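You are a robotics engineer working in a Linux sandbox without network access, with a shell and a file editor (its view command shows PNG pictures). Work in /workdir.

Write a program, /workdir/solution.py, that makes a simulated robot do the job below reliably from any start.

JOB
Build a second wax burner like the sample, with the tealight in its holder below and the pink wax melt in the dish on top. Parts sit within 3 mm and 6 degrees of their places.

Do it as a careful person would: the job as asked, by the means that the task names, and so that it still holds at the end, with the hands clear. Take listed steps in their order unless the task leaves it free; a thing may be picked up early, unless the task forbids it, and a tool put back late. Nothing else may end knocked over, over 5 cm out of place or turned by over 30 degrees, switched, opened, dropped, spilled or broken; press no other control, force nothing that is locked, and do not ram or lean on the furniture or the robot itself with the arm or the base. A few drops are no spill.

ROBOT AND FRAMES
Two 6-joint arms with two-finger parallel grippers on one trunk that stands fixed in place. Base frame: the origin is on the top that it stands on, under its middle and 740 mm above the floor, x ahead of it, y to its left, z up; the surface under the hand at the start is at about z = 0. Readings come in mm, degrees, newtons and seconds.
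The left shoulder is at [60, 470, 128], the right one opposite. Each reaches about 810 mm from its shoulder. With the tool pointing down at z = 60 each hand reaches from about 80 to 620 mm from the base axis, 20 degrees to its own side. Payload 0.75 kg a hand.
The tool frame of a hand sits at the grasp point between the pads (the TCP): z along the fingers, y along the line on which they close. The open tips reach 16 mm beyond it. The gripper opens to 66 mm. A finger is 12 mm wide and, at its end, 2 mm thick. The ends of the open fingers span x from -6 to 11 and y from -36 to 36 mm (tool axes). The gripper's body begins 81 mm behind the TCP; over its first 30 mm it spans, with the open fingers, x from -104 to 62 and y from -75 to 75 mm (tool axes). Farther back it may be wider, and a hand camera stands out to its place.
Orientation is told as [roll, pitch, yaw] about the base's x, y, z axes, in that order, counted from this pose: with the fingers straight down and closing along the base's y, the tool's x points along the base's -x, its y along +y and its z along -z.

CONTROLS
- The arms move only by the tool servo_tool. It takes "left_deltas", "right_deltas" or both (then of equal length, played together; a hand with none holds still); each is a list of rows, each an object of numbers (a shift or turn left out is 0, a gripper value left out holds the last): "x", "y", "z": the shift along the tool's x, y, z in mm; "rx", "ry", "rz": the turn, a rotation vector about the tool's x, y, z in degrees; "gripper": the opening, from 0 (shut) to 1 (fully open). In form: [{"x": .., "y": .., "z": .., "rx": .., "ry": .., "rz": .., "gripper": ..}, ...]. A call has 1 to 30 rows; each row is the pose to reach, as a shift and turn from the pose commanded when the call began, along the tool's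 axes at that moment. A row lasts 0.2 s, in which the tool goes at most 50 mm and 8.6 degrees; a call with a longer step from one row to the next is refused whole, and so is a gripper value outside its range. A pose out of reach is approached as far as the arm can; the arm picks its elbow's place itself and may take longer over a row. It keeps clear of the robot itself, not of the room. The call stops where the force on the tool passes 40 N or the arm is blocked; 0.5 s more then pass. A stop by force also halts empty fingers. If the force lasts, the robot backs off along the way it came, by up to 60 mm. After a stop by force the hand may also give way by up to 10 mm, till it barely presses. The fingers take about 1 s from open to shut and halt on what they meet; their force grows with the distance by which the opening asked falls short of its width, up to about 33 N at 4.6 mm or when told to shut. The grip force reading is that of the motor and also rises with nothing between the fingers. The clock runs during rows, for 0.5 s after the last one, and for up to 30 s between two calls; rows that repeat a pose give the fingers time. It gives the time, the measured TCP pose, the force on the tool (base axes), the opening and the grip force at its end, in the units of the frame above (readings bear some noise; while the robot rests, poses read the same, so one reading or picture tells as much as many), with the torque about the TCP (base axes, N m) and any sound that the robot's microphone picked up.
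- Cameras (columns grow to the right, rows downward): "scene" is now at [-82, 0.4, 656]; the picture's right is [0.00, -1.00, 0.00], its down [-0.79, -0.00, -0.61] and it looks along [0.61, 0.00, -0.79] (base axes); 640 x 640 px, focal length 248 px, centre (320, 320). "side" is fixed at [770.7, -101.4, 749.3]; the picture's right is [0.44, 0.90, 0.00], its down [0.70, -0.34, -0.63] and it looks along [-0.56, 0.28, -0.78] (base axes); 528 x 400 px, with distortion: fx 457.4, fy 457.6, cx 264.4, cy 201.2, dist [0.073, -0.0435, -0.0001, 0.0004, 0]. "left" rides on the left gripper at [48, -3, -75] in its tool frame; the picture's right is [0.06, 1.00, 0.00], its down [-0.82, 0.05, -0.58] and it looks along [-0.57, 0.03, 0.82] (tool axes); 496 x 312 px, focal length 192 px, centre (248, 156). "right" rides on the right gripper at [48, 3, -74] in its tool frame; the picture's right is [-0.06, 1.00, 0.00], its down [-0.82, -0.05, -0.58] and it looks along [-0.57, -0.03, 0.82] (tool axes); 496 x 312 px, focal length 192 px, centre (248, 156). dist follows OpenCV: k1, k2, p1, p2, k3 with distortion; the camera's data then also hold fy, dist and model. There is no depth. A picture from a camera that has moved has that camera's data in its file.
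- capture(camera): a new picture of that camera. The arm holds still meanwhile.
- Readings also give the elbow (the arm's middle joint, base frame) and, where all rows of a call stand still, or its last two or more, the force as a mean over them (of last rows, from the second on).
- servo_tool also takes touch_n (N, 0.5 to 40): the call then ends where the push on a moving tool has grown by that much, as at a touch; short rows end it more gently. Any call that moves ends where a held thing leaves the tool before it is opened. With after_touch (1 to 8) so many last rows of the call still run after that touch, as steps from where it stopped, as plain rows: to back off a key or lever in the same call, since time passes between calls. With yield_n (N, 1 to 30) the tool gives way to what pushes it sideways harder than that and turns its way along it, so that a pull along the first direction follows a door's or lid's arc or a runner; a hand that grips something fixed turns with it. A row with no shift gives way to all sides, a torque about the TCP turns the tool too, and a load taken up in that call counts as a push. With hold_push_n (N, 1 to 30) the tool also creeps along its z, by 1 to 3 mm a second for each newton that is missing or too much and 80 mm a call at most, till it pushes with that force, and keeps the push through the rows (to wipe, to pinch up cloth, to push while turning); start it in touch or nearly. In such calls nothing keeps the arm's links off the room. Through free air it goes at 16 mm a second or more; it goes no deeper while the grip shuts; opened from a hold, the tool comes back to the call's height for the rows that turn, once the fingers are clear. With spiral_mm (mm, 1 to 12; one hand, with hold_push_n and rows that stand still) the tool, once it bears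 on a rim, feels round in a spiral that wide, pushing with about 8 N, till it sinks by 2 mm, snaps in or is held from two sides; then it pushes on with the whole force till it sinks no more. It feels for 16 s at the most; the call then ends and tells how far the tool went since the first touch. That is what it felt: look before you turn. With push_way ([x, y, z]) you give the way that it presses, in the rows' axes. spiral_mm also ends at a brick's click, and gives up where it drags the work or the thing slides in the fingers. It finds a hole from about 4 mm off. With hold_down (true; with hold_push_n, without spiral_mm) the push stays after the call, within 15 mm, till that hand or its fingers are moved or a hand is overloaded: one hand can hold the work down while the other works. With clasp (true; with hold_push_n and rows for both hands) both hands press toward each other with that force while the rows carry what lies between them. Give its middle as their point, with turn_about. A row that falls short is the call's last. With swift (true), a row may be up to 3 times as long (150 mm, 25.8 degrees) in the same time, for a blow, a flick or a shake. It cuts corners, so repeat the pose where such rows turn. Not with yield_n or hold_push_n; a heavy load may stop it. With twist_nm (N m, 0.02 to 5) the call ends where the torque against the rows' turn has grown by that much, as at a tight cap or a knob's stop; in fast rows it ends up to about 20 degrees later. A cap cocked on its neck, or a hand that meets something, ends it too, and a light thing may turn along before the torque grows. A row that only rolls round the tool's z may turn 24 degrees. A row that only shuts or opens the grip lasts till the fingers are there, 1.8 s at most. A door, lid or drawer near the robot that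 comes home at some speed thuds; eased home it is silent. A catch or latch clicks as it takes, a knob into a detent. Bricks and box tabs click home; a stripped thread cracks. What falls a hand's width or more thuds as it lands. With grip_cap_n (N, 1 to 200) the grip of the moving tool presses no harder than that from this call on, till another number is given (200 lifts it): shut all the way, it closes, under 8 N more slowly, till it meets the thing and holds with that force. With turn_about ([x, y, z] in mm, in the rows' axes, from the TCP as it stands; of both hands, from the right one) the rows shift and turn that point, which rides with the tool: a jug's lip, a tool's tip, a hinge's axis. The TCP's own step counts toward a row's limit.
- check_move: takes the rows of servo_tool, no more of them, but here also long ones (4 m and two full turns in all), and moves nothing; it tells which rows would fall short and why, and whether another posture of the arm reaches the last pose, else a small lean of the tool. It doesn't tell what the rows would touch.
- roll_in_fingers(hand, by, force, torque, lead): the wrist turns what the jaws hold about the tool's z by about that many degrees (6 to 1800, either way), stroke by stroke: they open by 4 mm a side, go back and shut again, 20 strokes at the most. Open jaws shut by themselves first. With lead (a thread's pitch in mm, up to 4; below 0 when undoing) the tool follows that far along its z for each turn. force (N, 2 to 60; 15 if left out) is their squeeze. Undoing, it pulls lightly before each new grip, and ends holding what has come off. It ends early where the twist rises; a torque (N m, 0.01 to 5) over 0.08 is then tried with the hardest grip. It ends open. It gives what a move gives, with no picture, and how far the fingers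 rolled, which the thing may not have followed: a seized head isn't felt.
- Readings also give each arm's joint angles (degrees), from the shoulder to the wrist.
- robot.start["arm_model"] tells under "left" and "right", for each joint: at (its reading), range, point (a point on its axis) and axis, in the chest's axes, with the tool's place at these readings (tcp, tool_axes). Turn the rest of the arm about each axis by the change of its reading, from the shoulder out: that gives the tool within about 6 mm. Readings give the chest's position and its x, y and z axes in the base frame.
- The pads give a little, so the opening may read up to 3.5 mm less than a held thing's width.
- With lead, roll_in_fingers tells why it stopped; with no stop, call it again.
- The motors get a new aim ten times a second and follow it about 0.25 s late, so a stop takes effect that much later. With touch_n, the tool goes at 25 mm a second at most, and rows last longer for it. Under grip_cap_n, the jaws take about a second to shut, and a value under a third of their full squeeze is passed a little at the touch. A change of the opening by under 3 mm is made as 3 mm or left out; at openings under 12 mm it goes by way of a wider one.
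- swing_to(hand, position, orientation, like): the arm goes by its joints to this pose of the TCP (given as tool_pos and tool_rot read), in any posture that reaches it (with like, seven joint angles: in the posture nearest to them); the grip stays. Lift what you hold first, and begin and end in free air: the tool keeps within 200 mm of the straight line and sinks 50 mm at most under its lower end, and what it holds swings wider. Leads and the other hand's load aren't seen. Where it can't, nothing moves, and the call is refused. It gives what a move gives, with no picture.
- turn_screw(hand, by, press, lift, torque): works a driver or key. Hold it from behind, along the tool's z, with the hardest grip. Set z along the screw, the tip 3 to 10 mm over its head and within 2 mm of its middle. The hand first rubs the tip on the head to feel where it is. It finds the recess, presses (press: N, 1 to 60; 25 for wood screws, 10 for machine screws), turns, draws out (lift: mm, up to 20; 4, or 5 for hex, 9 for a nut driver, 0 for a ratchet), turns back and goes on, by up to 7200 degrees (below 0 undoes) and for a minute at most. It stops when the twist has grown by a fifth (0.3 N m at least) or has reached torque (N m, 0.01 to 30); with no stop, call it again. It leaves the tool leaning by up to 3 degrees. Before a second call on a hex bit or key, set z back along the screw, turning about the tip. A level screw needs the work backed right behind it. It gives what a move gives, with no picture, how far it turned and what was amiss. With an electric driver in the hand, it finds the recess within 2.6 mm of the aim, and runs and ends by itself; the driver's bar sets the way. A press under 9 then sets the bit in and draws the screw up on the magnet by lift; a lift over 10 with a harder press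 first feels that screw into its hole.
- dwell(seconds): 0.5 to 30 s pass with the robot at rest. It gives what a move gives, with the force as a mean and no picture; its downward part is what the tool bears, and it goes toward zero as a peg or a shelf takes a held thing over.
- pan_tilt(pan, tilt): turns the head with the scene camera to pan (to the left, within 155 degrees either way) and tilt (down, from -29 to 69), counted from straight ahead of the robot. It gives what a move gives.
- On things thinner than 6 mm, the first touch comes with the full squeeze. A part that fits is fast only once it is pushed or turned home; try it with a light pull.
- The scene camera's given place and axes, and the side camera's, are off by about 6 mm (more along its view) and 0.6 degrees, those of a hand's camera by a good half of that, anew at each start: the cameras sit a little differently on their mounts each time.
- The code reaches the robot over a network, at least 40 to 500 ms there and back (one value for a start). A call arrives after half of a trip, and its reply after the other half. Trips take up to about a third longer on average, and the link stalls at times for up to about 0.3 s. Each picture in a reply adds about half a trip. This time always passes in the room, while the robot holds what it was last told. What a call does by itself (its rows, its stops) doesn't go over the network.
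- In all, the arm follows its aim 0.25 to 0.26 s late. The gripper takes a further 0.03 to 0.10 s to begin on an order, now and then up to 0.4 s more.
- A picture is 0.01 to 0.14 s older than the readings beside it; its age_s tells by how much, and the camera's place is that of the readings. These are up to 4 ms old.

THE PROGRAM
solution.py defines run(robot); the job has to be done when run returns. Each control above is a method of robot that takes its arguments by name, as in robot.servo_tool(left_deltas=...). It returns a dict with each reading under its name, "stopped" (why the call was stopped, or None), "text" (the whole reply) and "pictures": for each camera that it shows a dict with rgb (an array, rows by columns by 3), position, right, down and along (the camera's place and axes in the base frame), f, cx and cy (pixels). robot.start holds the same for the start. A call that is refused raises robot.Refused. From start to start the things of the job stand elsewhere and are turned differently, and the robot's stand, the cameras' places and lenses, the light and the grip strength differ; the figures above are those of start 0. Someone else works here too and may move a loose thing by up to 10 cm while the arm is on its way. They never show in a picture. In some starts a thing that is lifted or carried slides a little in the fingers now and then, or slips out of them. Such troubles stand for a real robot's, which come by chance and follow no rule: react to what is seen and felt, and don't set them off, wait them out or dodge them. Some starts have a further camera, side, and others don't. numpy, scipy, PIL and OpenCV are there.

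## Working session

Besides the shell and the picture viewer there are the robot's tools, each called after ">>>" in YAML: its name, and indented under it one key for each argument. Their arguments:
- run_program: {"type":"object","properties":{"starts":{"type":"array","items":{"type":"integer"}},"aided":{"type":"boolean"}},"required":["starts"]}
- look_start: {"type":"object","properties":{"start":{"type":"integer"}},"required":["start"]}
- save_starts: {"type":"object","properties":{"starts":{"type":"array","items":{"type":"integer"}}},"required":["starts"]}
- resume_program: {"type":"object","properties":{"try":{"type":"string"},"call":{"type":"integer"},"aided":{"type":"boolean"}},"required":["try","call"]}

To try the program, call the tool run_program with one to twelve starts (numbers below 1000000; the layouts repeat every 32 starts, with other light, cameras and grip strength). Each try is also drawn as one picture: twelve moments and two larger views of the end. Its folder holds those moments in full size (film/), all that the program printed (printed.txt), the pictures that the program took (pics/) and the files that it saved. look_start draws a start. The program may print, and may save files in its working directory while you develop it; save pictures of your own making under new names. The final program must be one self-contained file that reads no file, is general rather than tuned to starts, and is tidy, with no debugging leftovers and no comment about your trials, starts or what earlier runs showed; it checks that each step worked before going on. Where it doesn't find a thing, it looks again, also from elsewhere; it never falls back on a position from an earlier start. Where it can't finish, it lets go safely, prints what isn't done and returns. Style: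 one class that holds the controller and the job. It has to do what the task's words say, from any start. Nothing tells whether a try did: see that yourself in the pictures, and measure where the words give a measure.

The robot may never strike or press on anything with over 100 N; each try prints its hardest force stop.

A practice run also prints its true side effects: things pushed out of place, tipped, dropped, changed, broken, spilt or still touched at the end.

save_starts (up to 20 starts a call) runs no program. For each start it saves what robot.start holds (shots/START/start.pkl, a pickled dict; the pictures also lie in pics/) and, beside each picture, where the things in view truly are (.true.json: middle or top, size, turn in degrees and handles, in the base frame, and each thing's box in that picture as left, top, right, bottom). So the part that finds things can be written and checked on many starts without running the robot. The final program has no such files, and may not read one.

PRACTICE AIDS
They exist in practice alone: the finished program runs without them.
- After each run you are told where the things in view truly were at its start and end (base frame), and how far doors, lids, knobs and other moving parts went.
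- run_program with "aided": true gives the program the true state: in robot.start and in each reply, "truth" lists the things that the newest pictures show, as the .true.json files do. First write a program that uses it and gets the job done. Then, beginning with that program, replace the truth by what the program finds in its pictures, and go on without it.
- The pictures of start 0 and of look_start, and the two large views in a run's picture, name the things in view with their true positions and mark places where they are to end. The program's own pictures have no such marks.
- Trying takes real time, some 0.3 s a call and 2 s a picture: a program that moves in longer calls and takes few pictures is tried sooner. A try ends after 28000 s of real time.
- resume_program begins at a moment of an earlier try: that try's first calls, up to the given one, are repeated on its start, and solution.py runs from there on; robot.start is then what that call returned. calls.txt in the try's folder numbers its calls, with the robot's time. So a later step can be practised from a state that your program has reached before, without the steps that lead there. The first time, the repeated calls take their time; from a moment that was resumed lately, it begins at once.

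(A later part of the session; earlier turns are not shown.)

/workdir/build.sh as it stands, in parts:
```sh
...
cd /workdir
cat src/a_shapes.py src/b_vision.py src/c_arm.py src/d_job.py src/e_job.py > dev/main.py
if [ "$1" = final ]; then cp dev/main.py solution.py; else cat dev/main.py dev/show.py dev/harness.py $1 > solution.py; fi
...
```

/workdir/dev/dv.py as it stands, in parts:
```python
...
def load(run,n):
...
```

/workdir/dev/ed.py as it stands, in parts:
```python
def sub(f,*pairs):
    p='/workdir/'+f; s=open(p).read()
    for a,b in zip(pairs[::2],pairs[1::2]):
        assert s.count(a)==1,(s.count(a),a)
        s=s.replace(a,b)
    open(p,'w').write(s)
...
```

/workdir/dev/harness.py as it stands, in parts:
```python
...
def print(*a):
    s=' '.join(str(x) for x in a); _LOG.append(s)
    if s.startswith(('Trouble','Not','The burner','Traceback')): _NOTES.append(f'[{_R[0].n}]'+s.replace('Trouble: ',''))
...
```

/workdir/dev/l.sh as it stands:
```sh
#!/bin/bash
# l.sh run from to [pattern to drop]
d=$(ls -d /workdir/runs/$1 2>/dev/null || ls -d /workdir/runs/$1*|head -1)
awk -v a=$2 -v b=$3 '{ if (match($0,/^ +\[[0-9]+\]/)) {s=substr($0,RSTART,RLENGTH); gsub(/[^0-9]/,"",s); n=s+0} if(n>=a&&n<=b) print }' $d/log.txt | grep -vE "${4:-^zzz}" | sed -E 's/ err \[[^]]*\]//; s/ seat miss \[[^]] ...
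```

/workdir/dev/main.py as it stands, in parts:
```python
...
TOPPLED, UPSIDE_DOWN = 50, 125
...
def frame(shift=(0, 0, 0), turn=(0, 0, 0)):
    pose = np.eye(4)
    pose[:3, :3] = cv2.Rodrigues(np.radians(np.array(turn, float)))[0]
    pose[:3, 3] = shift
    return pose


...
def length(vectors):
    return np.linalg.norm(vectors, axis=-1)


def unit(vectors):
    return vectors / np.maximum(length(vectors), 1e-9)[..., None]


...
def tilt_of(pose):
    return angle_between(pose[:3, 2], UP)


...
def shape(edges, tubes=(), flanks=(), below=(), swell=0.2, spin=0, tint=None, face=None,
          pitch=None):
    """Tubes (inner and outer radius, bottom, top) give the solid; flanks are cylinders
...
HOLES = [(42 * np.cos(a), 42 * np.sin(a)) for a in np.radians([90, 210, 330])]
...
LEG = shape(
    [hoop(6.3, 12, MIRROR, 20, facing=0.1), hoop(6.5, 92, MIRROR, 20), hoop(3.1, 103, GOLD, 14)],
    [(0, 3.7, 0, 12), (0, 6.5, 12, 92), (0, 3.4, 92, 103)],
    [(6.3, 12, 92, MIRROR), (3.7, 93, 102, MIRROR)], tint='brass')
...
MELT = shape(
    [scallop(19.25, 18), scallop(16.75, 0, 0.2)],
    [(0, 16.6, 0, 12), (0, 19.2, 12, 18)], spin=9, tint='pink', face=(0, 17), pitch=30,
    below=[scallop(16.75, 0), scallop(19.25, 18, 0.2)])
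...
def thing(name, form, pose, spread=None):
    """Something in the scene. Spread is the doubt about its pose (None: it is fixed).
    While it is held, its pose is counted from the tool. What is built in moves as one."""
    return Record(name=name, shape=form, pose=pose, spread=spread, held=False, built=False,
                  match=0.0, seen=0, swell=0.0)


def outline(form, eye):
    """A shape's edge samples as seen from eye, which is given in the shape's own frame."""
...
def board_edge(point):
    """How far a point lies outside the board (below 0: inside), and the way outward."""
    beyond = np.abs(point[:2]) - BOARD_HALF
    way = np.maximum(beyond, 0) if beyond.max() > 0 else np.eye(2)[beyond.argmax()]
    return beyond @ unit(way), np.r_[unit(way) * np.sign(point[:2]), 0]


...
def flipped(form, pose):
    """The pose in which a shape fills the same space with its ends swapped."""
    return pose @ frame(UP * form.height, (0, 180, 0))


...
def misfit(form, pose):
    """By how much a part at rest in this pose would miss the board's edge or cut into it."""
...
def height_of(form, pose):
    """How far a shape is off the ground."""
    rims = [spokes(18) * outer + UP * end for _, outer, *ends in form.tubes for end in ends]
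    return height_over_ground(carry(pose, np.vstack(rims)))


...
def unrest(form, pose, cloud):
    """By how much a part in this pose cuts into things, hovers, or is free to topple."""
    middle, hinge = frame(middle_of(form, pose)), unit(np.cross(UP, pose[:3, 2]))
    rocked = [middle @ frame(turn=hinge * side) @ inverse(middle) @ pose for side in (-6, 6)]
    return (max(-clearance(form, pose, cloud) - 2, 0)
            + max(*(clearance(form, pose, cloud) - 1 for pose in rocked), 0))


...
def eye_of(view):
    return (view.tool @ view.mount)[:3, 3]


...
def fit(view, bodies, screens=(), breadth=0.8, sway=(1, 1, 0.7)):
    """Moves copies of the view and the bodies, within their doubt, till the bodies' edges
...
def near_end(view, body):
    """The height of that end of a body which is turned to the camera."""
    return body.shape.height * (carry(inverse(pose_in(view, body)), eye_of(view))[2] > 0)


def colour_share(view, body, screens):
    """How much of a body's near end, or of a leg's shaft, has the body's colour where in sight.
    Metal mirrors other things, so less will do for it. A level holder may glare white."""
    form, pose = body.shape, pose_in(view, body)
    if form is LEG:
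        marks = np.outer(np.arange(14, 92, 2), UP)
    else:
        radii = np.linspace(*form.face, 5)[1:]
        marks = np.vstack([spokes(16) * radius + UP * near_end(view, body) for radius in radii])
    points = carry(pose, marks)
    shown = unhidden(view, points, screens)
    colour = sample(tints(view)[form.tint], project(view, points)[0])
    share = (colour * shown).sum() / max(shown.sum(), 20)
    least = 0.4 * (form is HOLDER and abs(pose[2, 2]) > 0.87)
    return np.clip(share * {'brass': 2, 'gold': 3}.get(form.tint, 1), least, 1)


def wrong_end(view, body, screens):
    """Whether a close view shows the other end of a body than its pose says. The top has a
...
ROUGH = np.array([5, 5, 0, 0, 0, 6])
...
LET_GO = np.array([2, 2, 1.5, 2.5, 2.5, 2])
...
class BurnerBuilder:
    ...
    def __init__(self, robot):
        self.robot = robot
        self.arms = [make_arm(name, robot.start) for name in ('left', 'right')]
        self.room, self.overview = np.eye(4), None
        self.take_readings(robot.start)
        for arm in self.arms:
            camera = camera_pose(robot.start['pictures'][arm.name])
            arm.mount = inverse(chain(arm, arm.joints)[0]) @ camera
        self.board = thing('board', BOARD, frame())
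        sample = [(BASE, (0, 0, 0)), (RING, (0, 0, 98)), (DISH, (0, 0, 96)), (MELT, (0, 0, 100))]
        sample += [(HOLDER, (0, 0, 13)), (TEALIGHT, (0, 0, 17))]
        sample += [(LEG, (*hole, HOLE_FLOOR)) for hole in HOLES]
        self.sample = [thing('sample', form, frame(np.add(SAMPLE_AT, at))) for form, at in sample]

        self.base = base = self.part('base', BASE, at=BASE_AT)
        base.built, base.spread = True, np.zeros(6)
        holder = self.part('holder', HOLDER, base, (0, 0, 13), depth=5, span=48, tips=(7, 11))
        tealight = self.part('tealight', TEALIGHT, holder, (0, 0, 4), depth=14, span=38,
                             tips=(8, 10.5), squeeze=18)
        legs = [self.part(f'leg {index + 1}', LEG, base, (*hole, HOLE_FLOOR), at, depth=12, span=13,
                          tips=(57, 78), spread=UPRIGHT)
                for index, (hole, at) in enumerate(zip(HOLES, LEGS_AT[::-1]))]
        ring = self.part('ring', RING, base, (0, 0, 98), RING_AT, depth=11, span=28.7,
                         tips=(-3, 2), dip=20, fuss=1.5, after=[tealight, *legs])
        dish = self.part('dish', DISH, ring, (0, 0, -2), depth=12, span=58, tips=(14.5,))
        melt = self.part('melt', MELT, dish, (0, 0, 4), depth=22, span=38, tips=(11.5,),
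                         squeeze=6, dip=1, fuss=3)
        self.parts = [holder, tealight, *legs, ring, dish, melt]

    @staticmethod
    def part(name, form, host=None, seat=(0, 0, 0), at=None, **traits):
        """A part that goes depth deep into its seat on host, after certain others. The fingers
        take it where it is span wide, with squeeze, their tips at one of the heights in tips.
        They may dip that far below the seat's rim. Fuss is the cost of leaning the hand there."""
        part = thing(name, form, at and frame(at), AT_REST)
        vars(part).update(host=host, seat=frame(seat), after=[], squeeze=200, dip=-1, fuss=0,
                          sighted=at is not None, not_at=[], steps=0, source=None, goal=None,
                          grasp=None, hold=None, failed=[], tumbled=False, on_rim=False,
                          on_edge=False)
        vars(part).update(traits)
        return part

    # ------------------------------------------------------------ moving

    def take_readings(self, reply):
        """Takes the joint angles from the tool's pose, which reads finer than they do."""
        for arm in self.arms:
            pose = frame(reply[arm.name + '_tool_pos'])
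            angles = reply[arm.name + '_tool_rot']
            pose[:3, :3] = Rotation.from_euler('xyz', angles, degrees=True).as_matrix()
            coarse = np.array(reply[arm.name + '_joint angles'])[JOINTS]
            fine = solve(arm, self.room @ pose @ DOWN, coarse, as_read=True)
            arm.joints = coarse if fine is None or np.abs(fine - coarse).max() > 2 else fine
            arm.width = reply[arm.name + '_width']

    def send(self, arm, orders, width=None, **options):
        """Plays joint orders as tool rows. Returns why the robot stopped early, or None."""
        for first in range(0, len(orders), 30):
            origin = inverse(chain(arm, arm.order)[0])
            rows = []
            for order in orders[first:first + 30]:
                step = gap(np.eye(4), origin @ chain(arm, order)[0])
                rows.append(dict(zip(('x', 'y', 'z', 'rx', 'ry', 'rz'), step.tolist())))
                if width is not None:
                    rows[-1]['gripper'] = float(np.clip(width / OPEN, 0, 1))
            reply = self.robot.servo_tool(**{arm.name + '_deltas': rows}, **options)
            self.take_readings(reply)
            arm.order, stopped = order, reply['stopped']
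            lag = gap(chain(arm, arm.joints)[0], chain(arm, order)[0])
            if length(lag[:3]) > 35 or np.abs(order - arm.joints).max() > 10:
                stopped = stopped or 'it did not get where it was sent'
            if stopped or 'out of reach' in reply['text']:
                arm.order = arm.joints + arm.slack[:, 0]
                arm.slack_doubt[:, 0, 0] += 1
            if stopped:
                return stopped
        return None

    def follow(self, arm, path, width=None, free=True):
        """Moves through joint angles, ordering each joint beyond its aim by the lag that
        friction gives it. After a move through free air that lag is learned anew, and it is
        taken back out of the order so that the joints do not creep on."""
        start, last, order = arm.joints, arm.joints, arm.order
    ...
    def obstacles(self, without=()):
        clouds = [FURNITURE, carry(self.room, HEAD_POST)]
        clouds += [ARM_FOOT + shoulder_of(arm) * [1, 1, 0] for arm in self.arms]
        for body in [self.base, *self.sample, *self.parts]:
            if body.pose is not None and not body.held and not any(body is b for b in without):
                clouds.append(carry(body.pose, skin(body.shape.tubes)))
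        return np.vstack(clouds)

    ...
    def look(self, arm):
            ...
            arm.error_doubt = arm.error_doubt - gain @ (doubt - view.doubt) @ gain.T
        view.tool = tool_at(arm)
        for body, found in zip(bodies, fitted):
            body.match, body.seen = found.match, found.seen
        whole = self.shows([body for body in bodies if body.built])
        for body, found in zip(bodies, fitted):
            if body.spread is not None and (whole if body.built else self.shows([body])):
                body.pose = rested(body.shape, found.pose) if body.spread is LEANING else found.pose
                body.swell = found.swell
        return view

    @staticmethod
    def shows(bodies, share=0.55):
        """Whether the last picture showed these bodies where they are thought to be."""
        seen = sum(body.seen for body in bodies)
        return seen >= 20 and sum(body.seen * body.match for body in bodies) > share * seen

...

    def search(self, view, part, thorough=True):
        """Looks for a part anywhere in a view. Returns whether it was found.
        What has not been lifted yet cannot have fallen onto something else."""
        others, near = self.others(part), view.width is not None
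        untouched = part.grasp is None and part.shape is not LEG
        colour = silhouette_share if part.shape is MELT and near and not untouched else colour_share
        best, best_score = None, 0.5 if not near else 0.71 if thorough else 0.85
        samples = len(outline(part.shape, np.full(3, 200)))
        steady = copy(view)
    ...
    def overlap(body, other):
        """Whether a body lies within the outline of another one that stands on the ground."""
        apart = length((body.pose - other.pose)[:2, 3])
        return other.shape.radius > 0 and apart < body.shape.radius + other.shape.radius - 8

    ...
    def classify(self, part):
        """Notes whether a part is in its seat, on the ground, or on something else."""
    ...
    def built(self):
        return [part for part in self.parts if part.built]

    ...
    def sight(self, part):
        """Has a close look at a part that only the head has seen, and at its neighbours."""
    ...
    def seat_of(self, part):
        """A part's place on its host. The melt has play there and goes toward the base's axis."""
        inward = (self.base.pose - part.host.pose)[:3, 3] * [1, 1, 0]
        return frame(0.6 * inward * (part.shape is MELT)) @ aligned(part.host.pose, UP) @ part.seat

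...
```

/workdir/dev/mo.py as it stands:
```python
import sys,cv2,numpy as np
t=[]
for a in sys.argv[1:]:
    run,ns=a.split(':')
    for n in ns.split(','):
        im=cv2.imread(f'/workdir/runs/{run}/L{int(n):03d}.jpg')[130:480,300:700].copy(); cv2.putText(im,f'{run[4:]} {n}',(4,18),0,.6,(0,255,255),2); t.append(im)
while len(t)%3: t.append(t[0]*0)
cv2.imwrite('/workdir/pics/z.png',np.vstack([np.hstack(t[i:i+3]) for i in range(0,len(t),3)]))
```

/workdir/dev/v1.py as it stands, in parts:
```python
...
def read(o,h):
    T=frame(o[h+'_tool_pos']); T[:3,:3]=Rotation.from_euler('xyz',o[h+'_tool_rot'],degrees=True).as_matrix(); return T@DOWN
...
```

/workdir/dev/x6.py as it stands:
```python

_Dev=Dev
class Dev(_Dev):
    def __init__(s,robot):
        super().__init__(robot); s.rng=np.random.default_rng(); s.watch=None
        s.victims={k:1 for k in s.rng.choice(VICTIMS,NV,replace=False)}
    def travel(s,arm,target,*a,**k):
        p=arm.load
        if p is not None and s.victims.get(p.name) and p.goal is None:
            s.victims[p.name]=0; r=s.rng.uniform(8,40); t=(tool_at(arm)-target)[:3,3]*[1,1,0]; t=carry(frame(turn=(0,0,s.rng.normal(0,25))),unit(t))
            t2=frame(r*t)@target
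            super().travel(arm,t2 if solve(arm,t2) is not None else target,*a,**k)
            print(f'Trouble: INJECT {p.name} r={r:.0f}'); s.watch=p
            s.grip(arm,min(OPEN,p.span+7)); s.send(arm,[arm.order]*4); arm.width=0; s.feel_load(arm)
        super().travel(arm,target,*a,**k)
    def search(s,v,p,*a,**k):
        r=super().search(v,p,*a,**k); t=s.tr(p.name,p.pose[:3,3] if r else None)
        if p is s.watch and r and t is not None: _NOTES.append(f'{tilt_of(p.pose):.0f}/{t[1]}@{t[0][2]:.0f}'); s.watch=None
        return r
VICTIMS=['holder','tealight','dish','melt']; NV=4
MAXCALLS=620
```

```bash
cd /workdir; W=150 dev/l.sh 058_start8 311 345 'settle|travel|withdraw|park|look|pick n=|== |Trouble' | cut -c1-150 | head -50;  W=150 dev/l.sh 058_start16 308 335 'settle|travel|withdraw|park|look|pick n=|== |Trouble' | cut -c1-150 | head -30
```

```text
 [311] grip 66 -> 66.0 force 0.1
 search melt True [-0.4 42.5 125.8] ax(52.0,-36.5) 0.98/101 TRUE [5.3 35.7 127.] tilt 82
 melt at [0.7 42. 125.8] ax(52.7,-35.5) TRUE-est [-2.6 -1. -0.3] tilt 82 base [-0.6 0.2 0.]
 search melt True [12.4 29.6 128.4] ax(-50.5,38.5) 1.00/83 TRUE [5.3 35.7 127.] tilt 82
 plan melt left cost 46 q [43.2 5.6 99.6 -9.2 61.3 1.] lean -90 spot [0. 220. 11.7] 6.5s
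 melt at [14.6 31.2 128.4] ax(-51.8,36.7) TRUE-est [-2.2 -0.9 0.] tilt 82 base [-0.9 0.1 0.]
 search melt True [-1.6 41. 126.2] ax(51.3,-37.9) 1.00/99 TRUE [5.3 35.7 127.] tilt 82
 plan melt left cost 31 q [43.1 25.5 69.6 -7.7 98.2 -0.] lean 90 spot [-60. 180. 11.7] 5.0s
 melt at [-1.1 41.6 126.2] ax(51.6,-37.5) TRUE-est [-0.7 -0.4 -0.3] tilt 82 base [-1. -0.3 0.]
 search melt True [0.6 42.2 125.1] ax(49.4,-37.5) 0.94/97 TRUE [5.3 35.7 127.] tilt 82
 plan melt left cost 43 q [46.3 15.8 85. -14.5 81.4 4.6] lean 90 spot [-60. 180. 11.7] 5.0s
 melt at [-0.7 41.4 125.1] ax(52.4,-36.2) TRUE-est [-1.1 -0.4 0.5] tilt 82 base [-0.9 -0.4 0.]
 search melt True [-1.1 41.5 125.9] ax(52.4,-36.4) 0.99/100 TRUE [5.3 35.7 127.] tilt 82
 plan melt left cost 43 q [43.8 5.6 99.7 -10.5 61.5 4.] lean 90 spot [-60. 180. 11.7] 6.0s
 melt at [-0.8 41.7 125.9] ax(51.9,-37.0) TRUE-est [-1. -0.6 -0.1] tilt 82 base [-0.9 -0.2 0.]
 search melt True [-0.8 41.8 126.] ax(51.7,-37.3) 1.00/60 TRUE [5.3 35.7 127.] tilt 82
 melt at [-0.6 41.7 126.] ax(51.9,-36.8) TRUE-est [-1.2 -0.6 -0.3] tilt 82 base [-0.8 0 0.]
 search melt True [12.8 30.7 128.3] ax(-50.6,38.5) 0.99/98 TRUE [5.3 35.7 127.] tilt 82
 plan melt left cost 33 q [43.2 15.5 83.9 -8. 81.8 -0.1] lean -90 spot [0. 200. 11.7] 2.5s
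 melt at [15.5 31.7 128.3] ax(-51.2,36.2) TRUE-est [-3.2 -1.2 0.6] tilt 82 base [-0.8 -0.3 0.]
 search melt True [-1.2 41.5 125.9] ax(51.5,-37.3) 1.00/61 TRUE [5.3 35.7 127.] tilt 82
 plan melt left cost 43 q [43.6 5.5 99.7 -10. 61.5 2.8] lean 90 spot [-60. 180. 11.7] 6.6s
 melt at [-1.1 40.8 125.9] ax(51.5,-37.1) TRUE-est [-0.7 0.4 -0.3] tilt 82 base [-0.9 0.2 0.]
 search melt True [13.3 30.8 128.3] ax(-51.2,37.8) 0.90/96 TRUE [5.3 35.7 127.] tilt 82
 plan melt left cost 33 q [43.3 15.8 83.6 -8.3 82.1 0.8] lean -90 spot [0. 200. 11.7] 4.9s
 melt at [13.7 32.1 128.3] ax(-51.4,37.9) TRUE-est [-1.4 -1.9 -0.4] tilt 82 base [-0.9 -0.1 0.]
 search melt True [13.5 32.3 128.2] ax(-51.3,38.0) 0.97/101 TRUE [5.3 35.7 127.] tilt 82
 melt at [15.1 33.3 128.2] ax(-51.5,37.6) TRUE-est [-2.8 -3.1 -0.1] tilt 82 base [-1.2 -0.4 0.]
 search melt True [-1.2 41.1 125.8] ax(51.7,-36.9) 0.94/68 TRUE [5.3 35.7 127.] tilt 82
 plan melt left cost 37 q [44. 16.4 83.3 -9.8 82.2 2.5] lean 90 spot [-60. 180. 11.7] 4.1s
 melt at [-0.6 41.9 125.8] ax(52.4,-36.3) TRUE-est [-1.2 -0.8 -0.2] tilt 82 base [-1.1 -0.3 0.]
 search melt True [13.8 31.8 128.4] ax(-52.3,36.7) 0.92/101 TRUE [5.3 35.7 127.] tilt 82
 plan melt left cost 46 q [43.3 5.5 99.7 -9.4 61.8 2.9] lean -90 spot [40. 240. 11.7] 2.8s
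 [308] grip 66 -> 66.0 force 0.1
 search melt True [0.8 41.8 125.9] ax(5.8,-80.0) 0.98/98 TRUE [0.8 32.1 126.] tilt 82
 melt at [1.5 41.5 125.9] ax(6.3,-78.8) TRUE-est [-1.7 -0.6 -1.4] tilt 82 base [-1. 0.6 -0.]
 search melt True [1.9 42. 125.8] ax(6.7,-79.0) 0.97/88 TRUE [0.8 32.1 126.] tilt 82
 plan melt left cost 45 q [34.9 -4.8 112.2 6.9 56. -39.2] lean 90 spot [-160. 180. 11.7] 7.8s
 melt at [0.9 41.3 125.8] ax(6.1,-79.6) TRUE-est [-1. -0.4 -1.2] tilt 82 base [-0.4 0.4 -0.]
 search melt True [-1. 41.3 126.] ax(5.3,-80.4) 0.97/97 TRUE [0.8 32.1 126.] tilt 82
 melt at [0. 41. 126.] ax(6.9,-78.9) TRUE-est [-0.3 -0.2 -1.3] tilt 82 base [0. 0.5 -0.]
 search melt True [3.1 40.3 125.] ax(7.7,-74.0) 0.99/88 TRUE [0.8 32.1 126.] tilt 82
 plan melt left cost 44 q [42.8 -0.2 106.3 -9.4 65.1 -23.3] lean 90 spot [-120. 200. 11.7] 8.8s
 melt at [1.1 41.4 125.] ax(6.2,-79.5) TRUE-est [-1.3 -0.5 -0.4] tilt 82 base [-0.2 0.4 -0.]
 search melt True [0.7 41.7 125.9] ax(6.1,-79.7) 0.94/98 TRUE [0.8 32.1 126.] tilt 82
 melt at [0.9 41.2 125.9] ax(5.8,-78.4) TRUE-est [-1.1 -0.3 -1.5] tilt 82 base [0.2 0.3 -0.]
 search melt True [0.3 41.7 125.9] ax(5.5,-80.3) 1.00/61 TRUE [0.8 32.1 126.] tilt 82
 plan melt left cost 47 q [34.3 -4.4 111.7 8. 56.8 -41.7] lean 90 spot [-120. 200. 11.7] 4.6s
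 melt at [-0.4 41.6 125.9] ax(5.7,-80.2) TRUE-est [0.3 -0.7 -1.2] tilt 82 base [0.5 0.4 -0.]
 search melt True [-0.7 42. 126.2] ax(4.3,-82.1) 0.99/99 TRUE [0.8 32.1 126.] tilt 82
 plan melt left cost 34 q [40.2 3.6 100.1 -3. 72.4 -32.] lean 90 spot [-120. 200. 11.7] 3.5s
 melt at [0.8 41.5 126.2] ax(6.0,-79.6) TRUE-est [-0.9 -0.6 -1.5] tilt 82 base [0.6 0.4 -0.]
 search melt True [0.6 41.1 125.4] ax(7.1,-76.4) 0.98/94 TRUE [0.8 32.1 126.] tilt 82
 melt at [-0.1 41.6 125.4] ax(6.6,-79.0) TRUE-est [-0.1 -0.7 -0.8] tilt 82 base [0.5 0.3 -0.]
 search melt True [-0.1 41.8 125.8] ax(6.7,-78.9) 0.97/101 TRUE [0.8 32.1 126.] tilt 82
 plan melt left cost 45 q [34.8 -4.9 112.4 6.9 55.8 -39.6] lean 90 spot [-120. 200. 11.7] 4.3s
 melt at [-0.4 41.5 125.8] ax(5.6,-80.1) TRUE-est [0.3 -0.6 -1.1] tilt 82 base [0.8 0.4 -0.]
 search melt True [-0.8 41.8 126.] ax(5.1,-81.0) 0.98/98 TRUE [0.8 32.1 126.] tilt 82
 melt at [-0.7 41.1 126.] ax(6.4,-79.1) TRUE-est [0.5 -0.3 -1.4] tilt 82 base [0.9 0.5 -0.]
 search melt True [2.4 40.6 125.1] ax(8.6,-73.9) 0.93/85 TRUE [0.8 32.1 126.] tilt 82
 plan melt left cost 44 q [43.8 2.1 103.5 -10.9 69.3 -21.] lean 90 spot [-120. 200. 11.7] 3.5s
```

```bash
cd /workdir; diff src_v9/e_job.py src/e_job.py | head -330
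```

```text
214,215c214,216
<             for pose, spread, score in poses(view, part):
<                 found = fit(steady, [thing(part.name, part.shape, pose, spread)], others)[1][0]
---
>             for (pose, spread, score), flip in product(poses(view, part), range(1 + part.tumbled)):
>                 guess = flipped(part.shape, pose) if flip else pose
>                 found = fit(steady, [thing(part.name, part.shape, guess, spread)], others)[1][0]
220c221
<                 if grounded and (tilt_of(found.pose) > 7) == (spread is ROUGH):
---
>                 if not (grounded or fallen) and height_of(part.shape, found.pose) < -5:
222c223,226
<                 score += (0.65 * found.match * min(1, found.seen / (0.55 * samples))
---
>                 if grounded and (abs(found.pose[2, 2]) < 0.993) == (spread is ROUGH):
>                     continue
>                 enough = 0.55 * samples if near_end(view, found) or not part.shape.sided else 50
>                 score += (0.65 * found.match * min(1, found.seen / enough)
224a229,231
>                 if part.tumbled:
>                     score -= (0.25 * wrong_end(view, found, others)
>                               + 0.05 * (tilt_of(found.pose) > UPSIDE_DOWN))
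260a268,269
>         part.on_rim = False
>         part.tumbled |= form.sided and tilt_of(part.pose) > TOPPLED
262c271
<             part.on_edge = part.host.built and tilt_of(part.pose) > 60 and part.pose[2, 3] > 90
---
>             part.on_edge = part.host.built and abs(part.pose[2, 2]) < 0.5 and part.pose[2, 3] > 90
266c275
<         level = tilt_of(resting) < 1 or abs(tilt_of(resting) - 90) < 1
---
>         level = (tilt_of(resting) + 1) % 90 < 2
284c293
<             part.built = False
---
>             part.built, part.tumbled = False, part.shape.sided and part.grasp is not None
377c386
<     def holds(part, toppled, spot):
---
>     def holds(part, start, spot):
379c388,389
<         What has toppled is taken aslant, near the fingertips, so that it can be set upright.
---
>         What has toppled is taken aslant, near the fingertips, so that it can be set upright, or,
>         if it is upside down, on its rim. What stands on its rim is taken from above.
383c393
<             for side, back in product((90, -90), (23, 26) * (spot is not None)):
---
>             for side, back in product((90, -90), (23, 26)):
386a397
>         toppled, end, heights = tilt_of(start) > TOPPLED, np.eye(4), part.tips
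388c399
<         heights = part.tips
---
>         pad = PAD + 3 * toppled * UP
390a402,405
>         elif part.shape.sided and tilt_of(start) > UPSIDE_DOWN:
>             leans, heights, end = (-38, -30), (4, 7), flipped(part.shape, end)
>         elif part.shape.sided and toppled:
>             leans, heights, pad = (80, -80, 65, -65, 95), [heights[0] - 4], PAD
392c407
<             tool = tipped(-lean, 0) @ DOWN @ frame(-PAD - 3 * toppled * UP)
---
>             tool = tipped(-lean, 0) @ DOWN @ frame(-pad)
400c415
<                 yield cost, lean, tool
---
>                 yield cost, lean, end @ tool
406c421
<         spare = 8 if part.shape is LEG and tilt_of(pose) > 50 else 20
---
>         spare = 8 if part.shape is LEG and tilt_of(pose) > TOPPLED else 20
463,467c478,480
<         toppled = tilt_of(start) > 50
<         starts = [start]
<         if part.shape is LEG and toppled:
<             starts.append(start @ frame(UP * LEG.height, (0, 180, 0)))
<         holds = self.holds(part, toppled, spot)
---
>         either_way = part.shape is LEG and tilt_of(start) > TOPPLED
>         starts = [start, flipped(LEG, start)] if either_way else [start]
>         holds = self.holds(part, start, spot)
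485c498,499
<         A leg is to lie there in line with the arm; what is on edge is to lean till it topples."""
---
>         A leg is to lie there in line with the arm. What is upside down is to stand on its rim,
>         and what is on its rim is to lean till it topples onto its bottom."""
486a501
>         tilt = form.sided * tilt_of(part.source if part.held else part.pose)
504,510c519,527
<                 if form is LEG:
<                     lying = aligned(frame(spot + UP * form.radius), outward)
<                     yield lying @ frame(-UP * form.height / 2)
<                 elif part.on_edge:
<                     yield aligned(frame(spot + UP * form.tubes[0][1] / 2 ** 0.5), outward + UP)
<                 else:
<                     yield frame(spot)
---
>                 for turn in (45, -45, 0) if tilt > TOPPLED else (0,):
>                     axis = carry(frame(turn=UP * turn), outward)
>                     if form is LEG or tilt > UPSIDE_DOWN:
>                         lying = aligned(frame(spot + UP * form.radius), axis)
>                         yield lying @ frame(-UP * form.height / 2)
>                     elif tilt > TOPPLED:
>                         yield aligned(frame(spot + UP * form.tubes[0][1] / 2 ** 0.5), axis + UP)
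>                     else:
>                         yield frame(spot)
519c536,540
<         the other arm can take it. Its cost is infinite where there is none."""
---
>         the other arm can take it, or where it is righted. Its cost is infinite if there is none."""
>         spots = self.free_spots(part, self.nearest_arm(part))
>         if part.shape.sided and tilt_of(part.pose) > TOPPLED:
>             return min((self.plan(part, part.pose, spot) for spot in spots),
>                        key=lambda plan: plan.cost, default=Record(cost=np.inf))
522c543
<             for spot in self.free_spots(part, self.nearest_arm(part)):
---
>             for spot in spots:
524,525c545
<                 if first.cost < direct.cost - 10 and (
<                         part.on_edge or self.plan(part, spot).cost < direct.cost - 20):
---
>                 if first.cost < direct.cost - 10 and self.plan(part, spot).cost < direct.cost - 20:
536a557,565
>     def in_doubt(self, view, part):
>         """Whether a part has to be found anew. Of one that has just been stood on its rim
>         little needs to show, since its side may mirror the table."""
>         if part.on_rim:
>             return not self.shows([part], 0.15)
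>         return (not self.shows([part], 0.7)
>                 or part.tumbled and wrong_end(view, part, self.others(part))
>                 or part.shape is MELT and (part.tumbled or part.spread is LET_GO))
> 
550c579
<                 if not self.shows([part], 0.7) or part.shape is MELT and part.spread is LET_GO:
---
>                 if self.in_doubt(view, part):
559,560c588
<             self.grip(arm, 0, part.squeeze)
<             if not -5 < arm.width - part.span < 2.5:
---
>             if self.grip(arm, 0, part.squeeze) or not -5 < arm.width - part.span < 2.5:
570a599
>         part.tumbled &= tilt_of(part.pose) > TOPPLED
602c631
<         if part.match < 0.88 or length((part.pose - part.grasp)[:3, 3]) > 2:
---
>         if not part.tumbled and (part.match < 0.88 or length((part.pose - part.grasp)[:3, 3]) > 2):
656c685,686
<             if spot is not None or offset()[2] < fall + 0.55 * (depth - fall):
---
>             level = tilt_of(tool_at(arm) @ part.pose) < 7
>             if spot is not None or level and offset()[2] < fall + 0.55 * (depth - fall):
666c696,700
<         self.judge(arm, part)
---
>         part.on_rim = part.shape.sided and abs(tilt_of(part.pose) - 90) < 1
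>         if part.on_rim:
>             part.spread = AT_REST
>         else:
>             self.judge(arm, part)
```

```bash
cd /workdir; W=170 dev/l.sh 058_start3 64 128 'settle|travel|withdraw|park|look|pick n=' | cut -c1-170 | head -60; python dev/mo.py 058_start3:$(grep -oE '^ +\[[0-9]+\] look' runs/058_start3/log.txt | grep -oE '[0-9]+' | awk '$1>64 && $1<130' | head -12 | paste -sd,)
```

```text
 [64] grip 66 -> 66.0 force 0.1
Trouble: the tealight slipped out of the fingers
== tealight find 64 122.9
 search tealight True [-3.4 32.9 44.7] ax(-0.6,-1.9) 0.96/70 TRUE [-4.7 30.7 47.] tilt 9
 tealight at [-1.5 34.2 47.4] ax(-9.9,-9.3) TRUE-est [-1.2 -1.6 10.7] tilt 9 base [-0.2 -0.3 -0.]
 search tealight True [-1. 34.4 38.7] ax(-9.5,-5.2) 1.00/84 TRUE [-4.7 30.7 47.] tilt 9
 plan tealight left cost 1 q [42.2 21.6 93.3 -1.6 77.2 -1.7] lean 0 spot None 0.0s
== tealight pick 68 131.5
 tealight at [-2.8 32.7 38.8] ax(-8.5,-4.7) TRUE-est [-0.2 -1. -3.2] tilt 9 base [-1. -0.2 -0.]
 tealight at [-3.2 32.7 38.5] ax(-6.9,-6.0) TRUE-est [-0.1 -0.8 -2.9] tilt 9 base [-0.9 0.1 0.]
 tealight at [-3.2 32.4 38.3] ax(-8.2,-5.7) TRUE-est [0.1 -0.6 -2.6] tilt 9 base [-0.8 0.1 0.]
 [77] grip 0 -> 36.8 force 15.1
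 tealight held [-5. 0.3 -25.7] ax(1.2,-1.2) at [-2.2 32.7 68.3] ax(-8.7,-5.9) TRUE-est [0.2 0.3 -1.6] tilt 11 base [-0.7 0 0.]
== tealight put 79 157.4
 tealight held [-5.6 0.3 -25.] ax(0.9,-1.5) at [1.8 40.3 55.4] ax(-0.2,0.2) TRUE-est [-0.2 -1.1 -1.9] tilt 1 base [-0.4 -0.1 0.]
 tealight held [-5.6 0.3 -25.1] ax(1.1,-1.4) at [2. 40.7 44.7] ax(0.1,-0.0) TRUE-est [0.4 -0.3 -2.2] tilt 1 base [-0.3 -0.1 0.]
 [84] put n=5 miss [-1.3 -3. 8.4 -1.1 0.5 0.] F [-0.3 -0.6 11.1] w 36.8
 tealight held [-4.1 0.1 -24.] ax(1.4,-0.8) at [-1. 36.8 42.6] ax(0.9,0.6) TRUE-est [1.5 1.3 -3.1] tilt 11 base [-0.3 -0.2 0.]
 [86] put n=2 miss [-0.2 -0.4 -0.8 0 -0.1 -0.2] F [0.4 0.1 -1.4] w 36.8
 tealight held [-8.7 0.3 -23.6] ax(13.7,-1.2) at [3.4 42.6 44.] ax(0.4,0.8) TRUE-est [-0.1 -1.3 -2.5] tilt 1 base [-0.3 0 0.]
 [89] put n=5 miss [-2.1 -2.7 6.7 -1.1 0.9 0.1] F [-1.8 2.6 9.8] w 36.8
 tealight held [-9.4 0.4 -24.4] ax(16.7,-1.7) at [0.4 39.5 40.7] ax(-1.1,-1.3) TRUE-est [0.5 -1. -1.2] tilt 11 base [-0.3 -0.1 0.]
 [91] put n=3 miss [1.4 0.1 0 0 -0.2 -0.1] F [0.8 0.6 -1.8] w 36.8
 tealight held [-11.6 0.2 -23.9] ax(28.6,-0.7) at [1.1 41.2 44.1] ax(-0.2,-0.3) TRUE-est [0.4 -0.8 -0.6] tilt 2 base [-0.3 -0.3 0.]
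 [96] put n=5 miss [-2.1 -4.2 5.9 -0.9 0.7 0.3] F [1.3 -0.3 6.5] w 36.5
 tealight held [-13.2 0 -23.5] ax(32.1,-0.5) at [-0.7 38.4 38.9] ax(-0.8,-2.2) TRUE-est [-0.4 -1. 0.6] tilt 6 base [-0.3 -0.8 -0.]
 [98] put n=3 miss [0.9 -0.6 0.7 -0.1 -0.2 0.] F [0.3 0 -2.1] w 36.5
 tealight held [-12.8 0.1 -22.7] ax(37.3,-0.0) at [0.9 40.6 45.1] ax(0.2,-0.2) TRUE-est [-0.4 -0.3 -0.6] tilt 2 base [-0.5 -0.9 -0.]
 [103] put n=5 miss [-2.6 -2.5 5.7 -0.8 0.5 -0.3] F [0.2 0.6 7.2] w 36.5
 tealight held [-13.3 0.2 -22.1] ax(41.2,0.2) at [-1.4 38.4 39.9] ax(-1.4,-2.6) TRUE-est [0.4 0.1 -0.4] tilt 1 base [-0.4 -0.7 -0.]
 [105] put n=3 miss [-0.1 -1. 1. 0 -0.1 -0.1] F [0.6 0.4 -2.4] w 36.5
 tealight held [-13.2 0 -22.2] ax(41.2,0.3) at [5.9 42.6 43.] ax(-0.0,0.0) TRUE-est [0.4 0.1 -0.5] tilt 2 base [-0.5 0 -0.]
 tealight held [-13.3 0 -22.1] ax(41.2,0.3) at [5.2 41.2 43.2] ax(-0.2,-0.1) TRUE-est [0.2 0.4 -0.7] tilt 1 base [-0.5 -0.3 -0.]
 tealight held [-13.4 0.1 -21.9] ax(41.3,0.1) at [3.2 42.5 43.5] ax(0.0,0.1) TRUE-est [-0.9 -0.1 -0.] tilt 2 base [-0.9 0.4 0.]
 tealight held [-13.2 0.1 -22.2] ax(41.2,0.1) at [1.7 39.7 44.4] ax(0.3,0.1) TRUE-est [-0.3 0.6 0.1] tilt 2 base [-1.2 0.4 -0.]
 [121] put n=5 miss [-1.1 -1.2 3.5 -0.3 0.4 -0.1] F [1.7 0 5.1] w 36.5
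 tealight held [-13.7 -0.1 -21.2] ax(47.2,0.6) at [1.6 39.4 38.3] ax(-2.3,-5.1) TRUE-est [-0.6 0.8 0.2] tilt 5 base [-1.5 0.2 -0.]
 [123] put n=3 miss [-0.6 0.6 -0.5 -0.1 0.2 -0.3] F [1.4 0 -1.] w 36.5
Trouble: the left arm was stopped: it did not get where it was sent
== tealight put 124 230.4
 tealight held [-13.2 -0.1 -20.7] ax(45.7,0.4) at [-5.2 48.1 49.5] ax(0.4,-4.3) TRUE-est [-1.9 -0.7 -0.9] tilt 4 base [-1.5 -0.1 -0.]
```

View /workdir/pics/z.png

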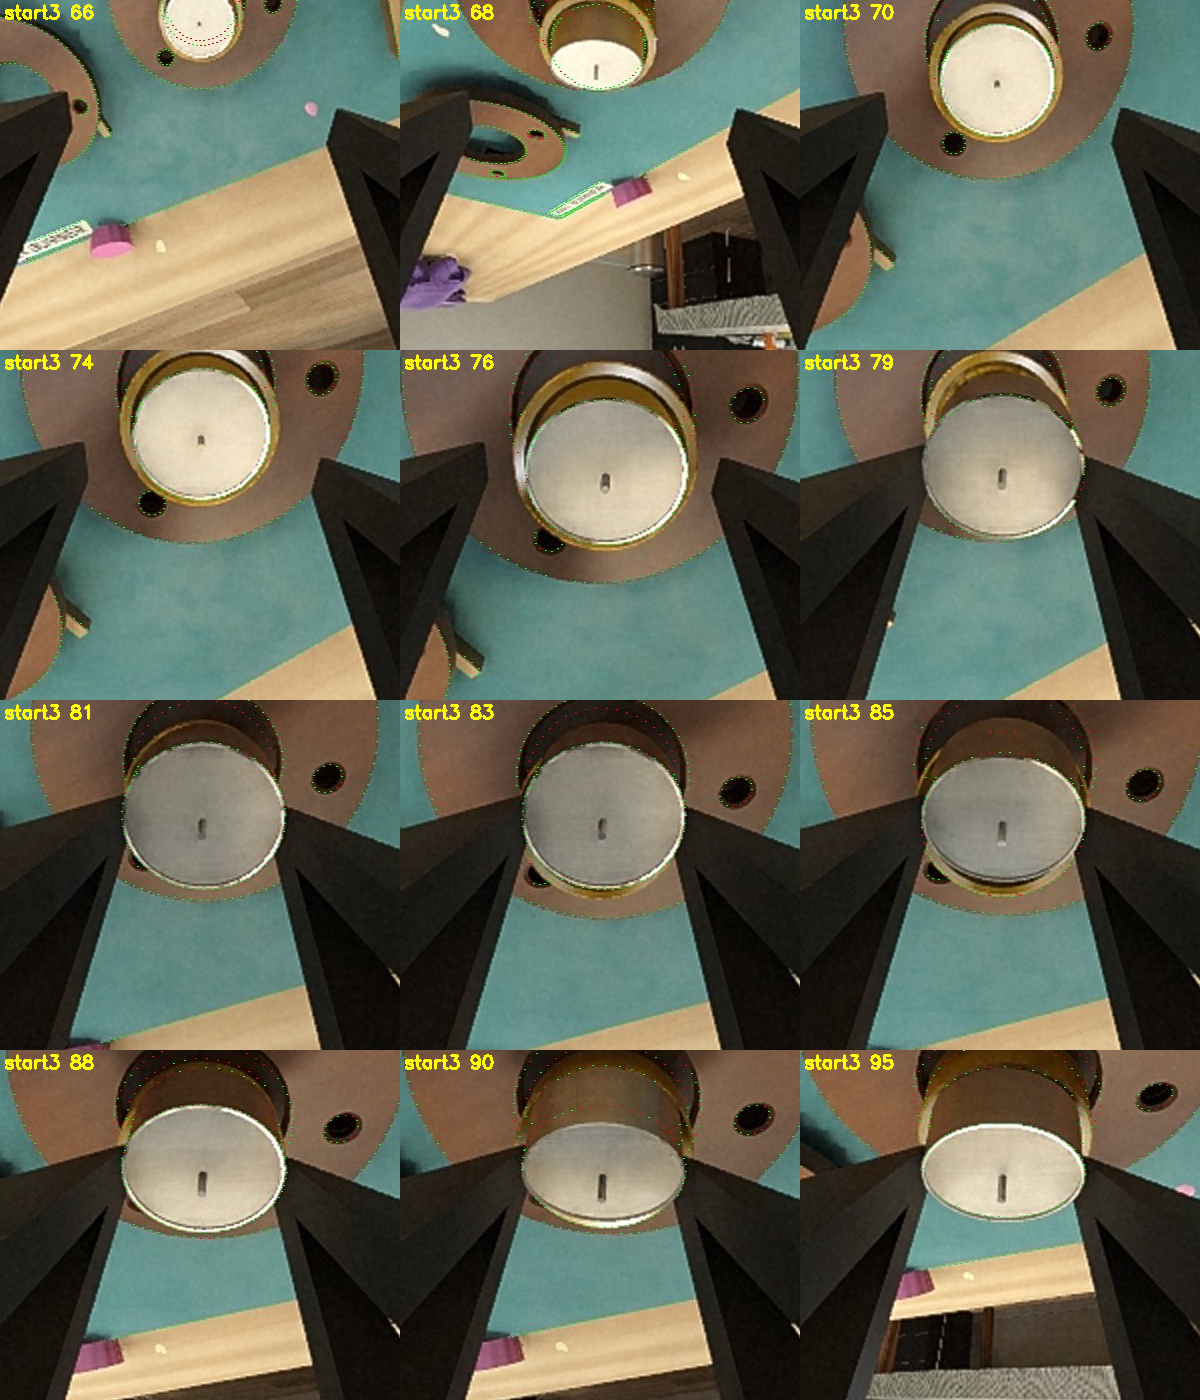

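```bash
cd /workdir/dev; cat > hp.py <<'E'
from dv import *
import os
rows=[]
for run in sorted(glob.glob('/workdir/runs/0[345]*')):
    if not os.path.exists(run+'/dump.pkl') or os.path.basename(run)<'036': continue
    d,log,room=pickle.load(open(run+'/dump.pkl','rb'))
    for nm,host,held in (('holder','base','tealight'),('ring','base','dish'),('dish','base','melt'),('leg 1','base','ring')):
        offs=[]
        for e in d:
            if len(e[6][0])<5: continue
            B={x[0]:x for x in e[6]}
            if nm in B and B[nm][4] and held in B and B[held][3] and host in B:
                seat=B[host][1]@frame((*HOLES[0],0)) if nm=='leg 1' else B[host][1]
                offs.append(length((B[nm][1]-seat)[:2,3]))
        if offs: rows.append((nm,os.path.basename(run),offs[-1],max(offs),len(offs)))
np.set_printoptions(precision=2)
for nm in ('holder','ring','dish','leg 1'):
    r=[x for x in rows if x[0]==nm]; print(nm,len(r),np.quantile([x[2] for x in r],[.1,.5,.75,.9,1]),[(x[1],round(x[3],1),x[4]) for x in sorted(r,key=lambda x:-x[3])[:6]])
E
python hp.py; grep -E "^ +\[(7[0-9]|8[0-9])\] look" ../runs/058_start3/log.txt | sed -E 's/.*hits//' | head
```

```text
holder 55 [0.16 0.51 0.72 0.76 1.72] [('046_start1', np.float64(16.9), 33), ('058_start3', np.float64(4.6), 19), ('046_start7', np.float64(2.2), 5), ('055_start14', np.float64(1.7), 13), ('048_start4', np.float64(1.5), 18), ('048_start20', np.float64(1.5), 8)]
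ring 36 [0.25 0.51 0.72 0.81 1.31] [('048_start30', np.float64(1.5), 6), ('056_start13', np.float64(1.1), 9), ('058_start15', np.float64(1.1), 5), ('058_start10', np.float64(1.0), 5), ('055_start0', np.float64(0.9), 10), ('055_start21', np.float64(0.8), 13)]
dish 46 [0.33 0.72 0.93 1.25 1.9 ] [('048_start30', np.float64(2.2), 5), ('058_start10', np.float64(1.9), 13), ('058_start11', np.float64(1.6), 10), ('048_start20', np.float64(1.5), 14), ('048_start27', np.float64(1.4), 5), ('048_start13', np.float64(1.4), 9)]
leg 1 43 [0.14 0.32 0.51 0.59 1.06] [('048_start3', np.float64(1.1), 62), ('046_start19', np.float64(0.7), 6), ('056_start13', np.float64(0.7), 4), ('048_start30', np.float64(0.7), 5), ('047_start4', np.float64(0.7), 5), ('048_start16', np.float64(0.6), 5)]
 547/557 base:0.97/128 holder:0.91/65 tealight:1.00/70 leg 2:1.00/32 leg 3:1.00/46 ring:1.00/22
 474/485 base:0.94/108 holder:0.95/66 tealight:1.00/70 leg 3:1.00/29 ring:1.00/20
 383/404 base:0.86/100 holder:0.94/65 tealight:0.96/70 ring:1.00/22
 375/387 base:0.94/85 holder:1.00/60 tealight:0.89/62 leg 2:1.00/23 leg 3:1.00/35
 379/405 base:0.95/95 holder:0.66/53 tealight:0.96/70 leg 2:1.00/25 leg 3:1.00/31 ring:1.00/25
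 346/376 base:0.92/97 holder:0.62/52 tealight:0.97/70 leg 2:1.00/18 leg 3:1.00/23 ring:1.00/17
 344/364 base:0.94/88 holder:0.95/61 tealight:0.83/72 leg 3:1.00/22 ring:1.00/18
 334/368 base:0.88/86 holder:0.64/53 tealight:0.93/76 leg 3:1.00/23 ring:1.00/30
```

```bash
cd /workdir; python - <<'E'
import sys; sys.path.insert(0,'dev')
from ed import *
s=open('src/e_job.py').read()
a=s.index('    def search(self, view, part, thorough=True):'); b=s.index('    @staticmethod\n    def overlap(')
print(s[a:b]) if 0 else None
new='''    @staticmethod
    def either_way_up(part, poses):
        """The poses, and for a part that has tumbled the flat ones upside down as well."""
        for pose, spread, bias in poses:
            yield pose, spread, bias
            if part.tumbled and abs(pose[2, 2]) > 0.7:
                yield flipped(part.shape, pose), spread, bias

    def search(self, view, part, thorough=True):
        """Looks for a part anywhere in a view. Returns whether it was found.
        What has not been lifted yet cannot have fallen onto something else."""
        form, others, near = part.shape, self.others(part), view.width is not None
        untouched = part.grasp is None and form is not LEG
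        colour = silhouette_share if form is MELT and near and not untouched else colour_share
        best, best_score = None, 0.5 if not near else 0.71 if thorough else 0.85
        steady = copy(view)
        steady.doubt = np.zeros((6, 6))
        for poses in (self.likely_poses, self.resting_poses, self.fallen_poses)[:2 + thorough]:
            grounded, fallen = poses == self.resting_poses, poses == self.fallen_poses
            apart_from = others if grounded or fallen and untouched else self.sample
            for pose, spread, score in self.either_way_up(part, poses(view, part)):
                found = fit(steady, [thing(part.name, form, pose, spread)], others)[1][0]
                if (any(self.overlap(found, other) for other in apart_from)
                        or grounded and (abs(found.pose[2, 2]) < 0.993) == (spread is ROUGH)
                        or not (grounded or fallen) and height_of(form, found.pose) < -5):
                    continue
                score += (0.65 * edge_share(view, found) + 0.35 * colour(view, found, others)
                          - max(board_edge(found.pose[:3, 3])[0] - 130, 0) / 1000)
                if part.tumbled:
                    score -= (0.25 * wrong_end(view, found, others)
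                              + 0.07 * (tilt_of(found.pose) > UPSIDE_DOWN))
                if grounded:
                    score -= 0.03 * near * misfit(form, found.pose)
                elif fallen and score > best_score:
                    score -= 0.04 * unrest(form, found.pose, self.obstacles([part]))
                if score > best_score:
                    best, best_score = found, score
            if best_score > (0.96 if form is LEG else 0.85):
                break
        if best is not None:
            part.pose, part.match, part.seen = best.pose, best.match, best.seen
            part.sighted = near and length(best.pose[:3, 3] - eye_of(view)) < 340
            self.classify(part)
        return best is not None

'''
open('src/e_job.py','w').write(s[:a]+new+s[b:])
sub('src/b_vision.py','''def colour_share(view, body, screens):''','''def edge_share(view, body):
    """How much of a fitted body's outline has met an edge. Much of it has to be in sight."""
    from_below = body.shape.sided and not near_end(view, body)
    enough = 50 if from_below else 0.55 * len(outline(body.shape, np.full(3, 200)))
    return body.match * min(1, body.seen / enough)


def colour_share(view, body, screens):''')
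sub('src/e_job.py','''        return (not self.shows([part], 0.7)
                or part.tumbled and wrong_end(view, part, self.others(part))
                or part.shape is MELT and (part.tumbled or part.spread is LET_GO))
''','''        if part.shape is MELT and not part.on_edge and (part.tumbled or part.spread is LET_GO):
            return True
        return (not self.shows([part], 0.7)
                or part.tumbled and wrong_end(view, part, self.others(part)))
''','''                body.swell = found.swell
        return view
''','''                body.swell = found.swell
        for part in self.built():
            aside = (part.pose - self.seat_of(part))[:3, 3] * [1, 1, 0]
            part.pose = frame(unit(aside) * min(part.play - length(aside), 0)) @ part.pose
        return view
''')
sub('src/d_job.py','''(0, 0, 13), depth=5, span=48, tips=(7, 11))''','''(0, 0, 13), depth=5, span=48, tips=(7, 11),
                           play=0.7)''','''squeeze=6, dip=1, fuss=3)''','''squeeze=6, dip=1, fuss=3, play=8)''',
'''        """A part that goes depth deep into its seat on host, after certain others. The fingers
        take it where it is span wide, with squeeze, their tips at one of the heights in tips.
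        They may dip that far below the seat's rim. Fuss is the cost of leaning the hand there."""
''','''        """A part that goes depth deep into its seat on host, after certain others, and has
        some play there. The fingers take it where it is span wide, with squeeze, their tips at
        one of the heights in tips. They may dip that far below the seat's rim. Fuss is the cost
        of leaning the hand there."""
''','''        vars(part).update(host=host, seat=frame(seat), after=[], squeeze=200, dip=-1, fuss=0,
                          sighted=at is not None, not_at=[], steps=0, source=None, goal=None,
                          grasp=None, hold=None, failed=[], tumbled=False, on_rim=False,
                          on_edge=False)
''','''        vars(part).update(host=host, seat=frame(seat), after=[], play=2, squeeze=200, dip=-1,
                          fuss=0, sighted=at is not None, not_at=[], steps=0, source=None,
                          goal=None, grasp=None, hold=None, failed=[], tumbled=False,
                          on_rim=False, on_edge=False)
''')
E
./build.sh dev/x6.py; awk 'length>100' dev/main.py; grep -n "built()" src/*.py
```

```text
2070 solution.py
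src/e_job.py:93:        for part in self.built():
src/e_job.py:270:            for other in self.built():
src/e_job.py:295:            for other in self.built():
src/e_job.py:314:        if self.base.seen > 60 and not self.shows([self.base, *self.built()], 0.4):
```

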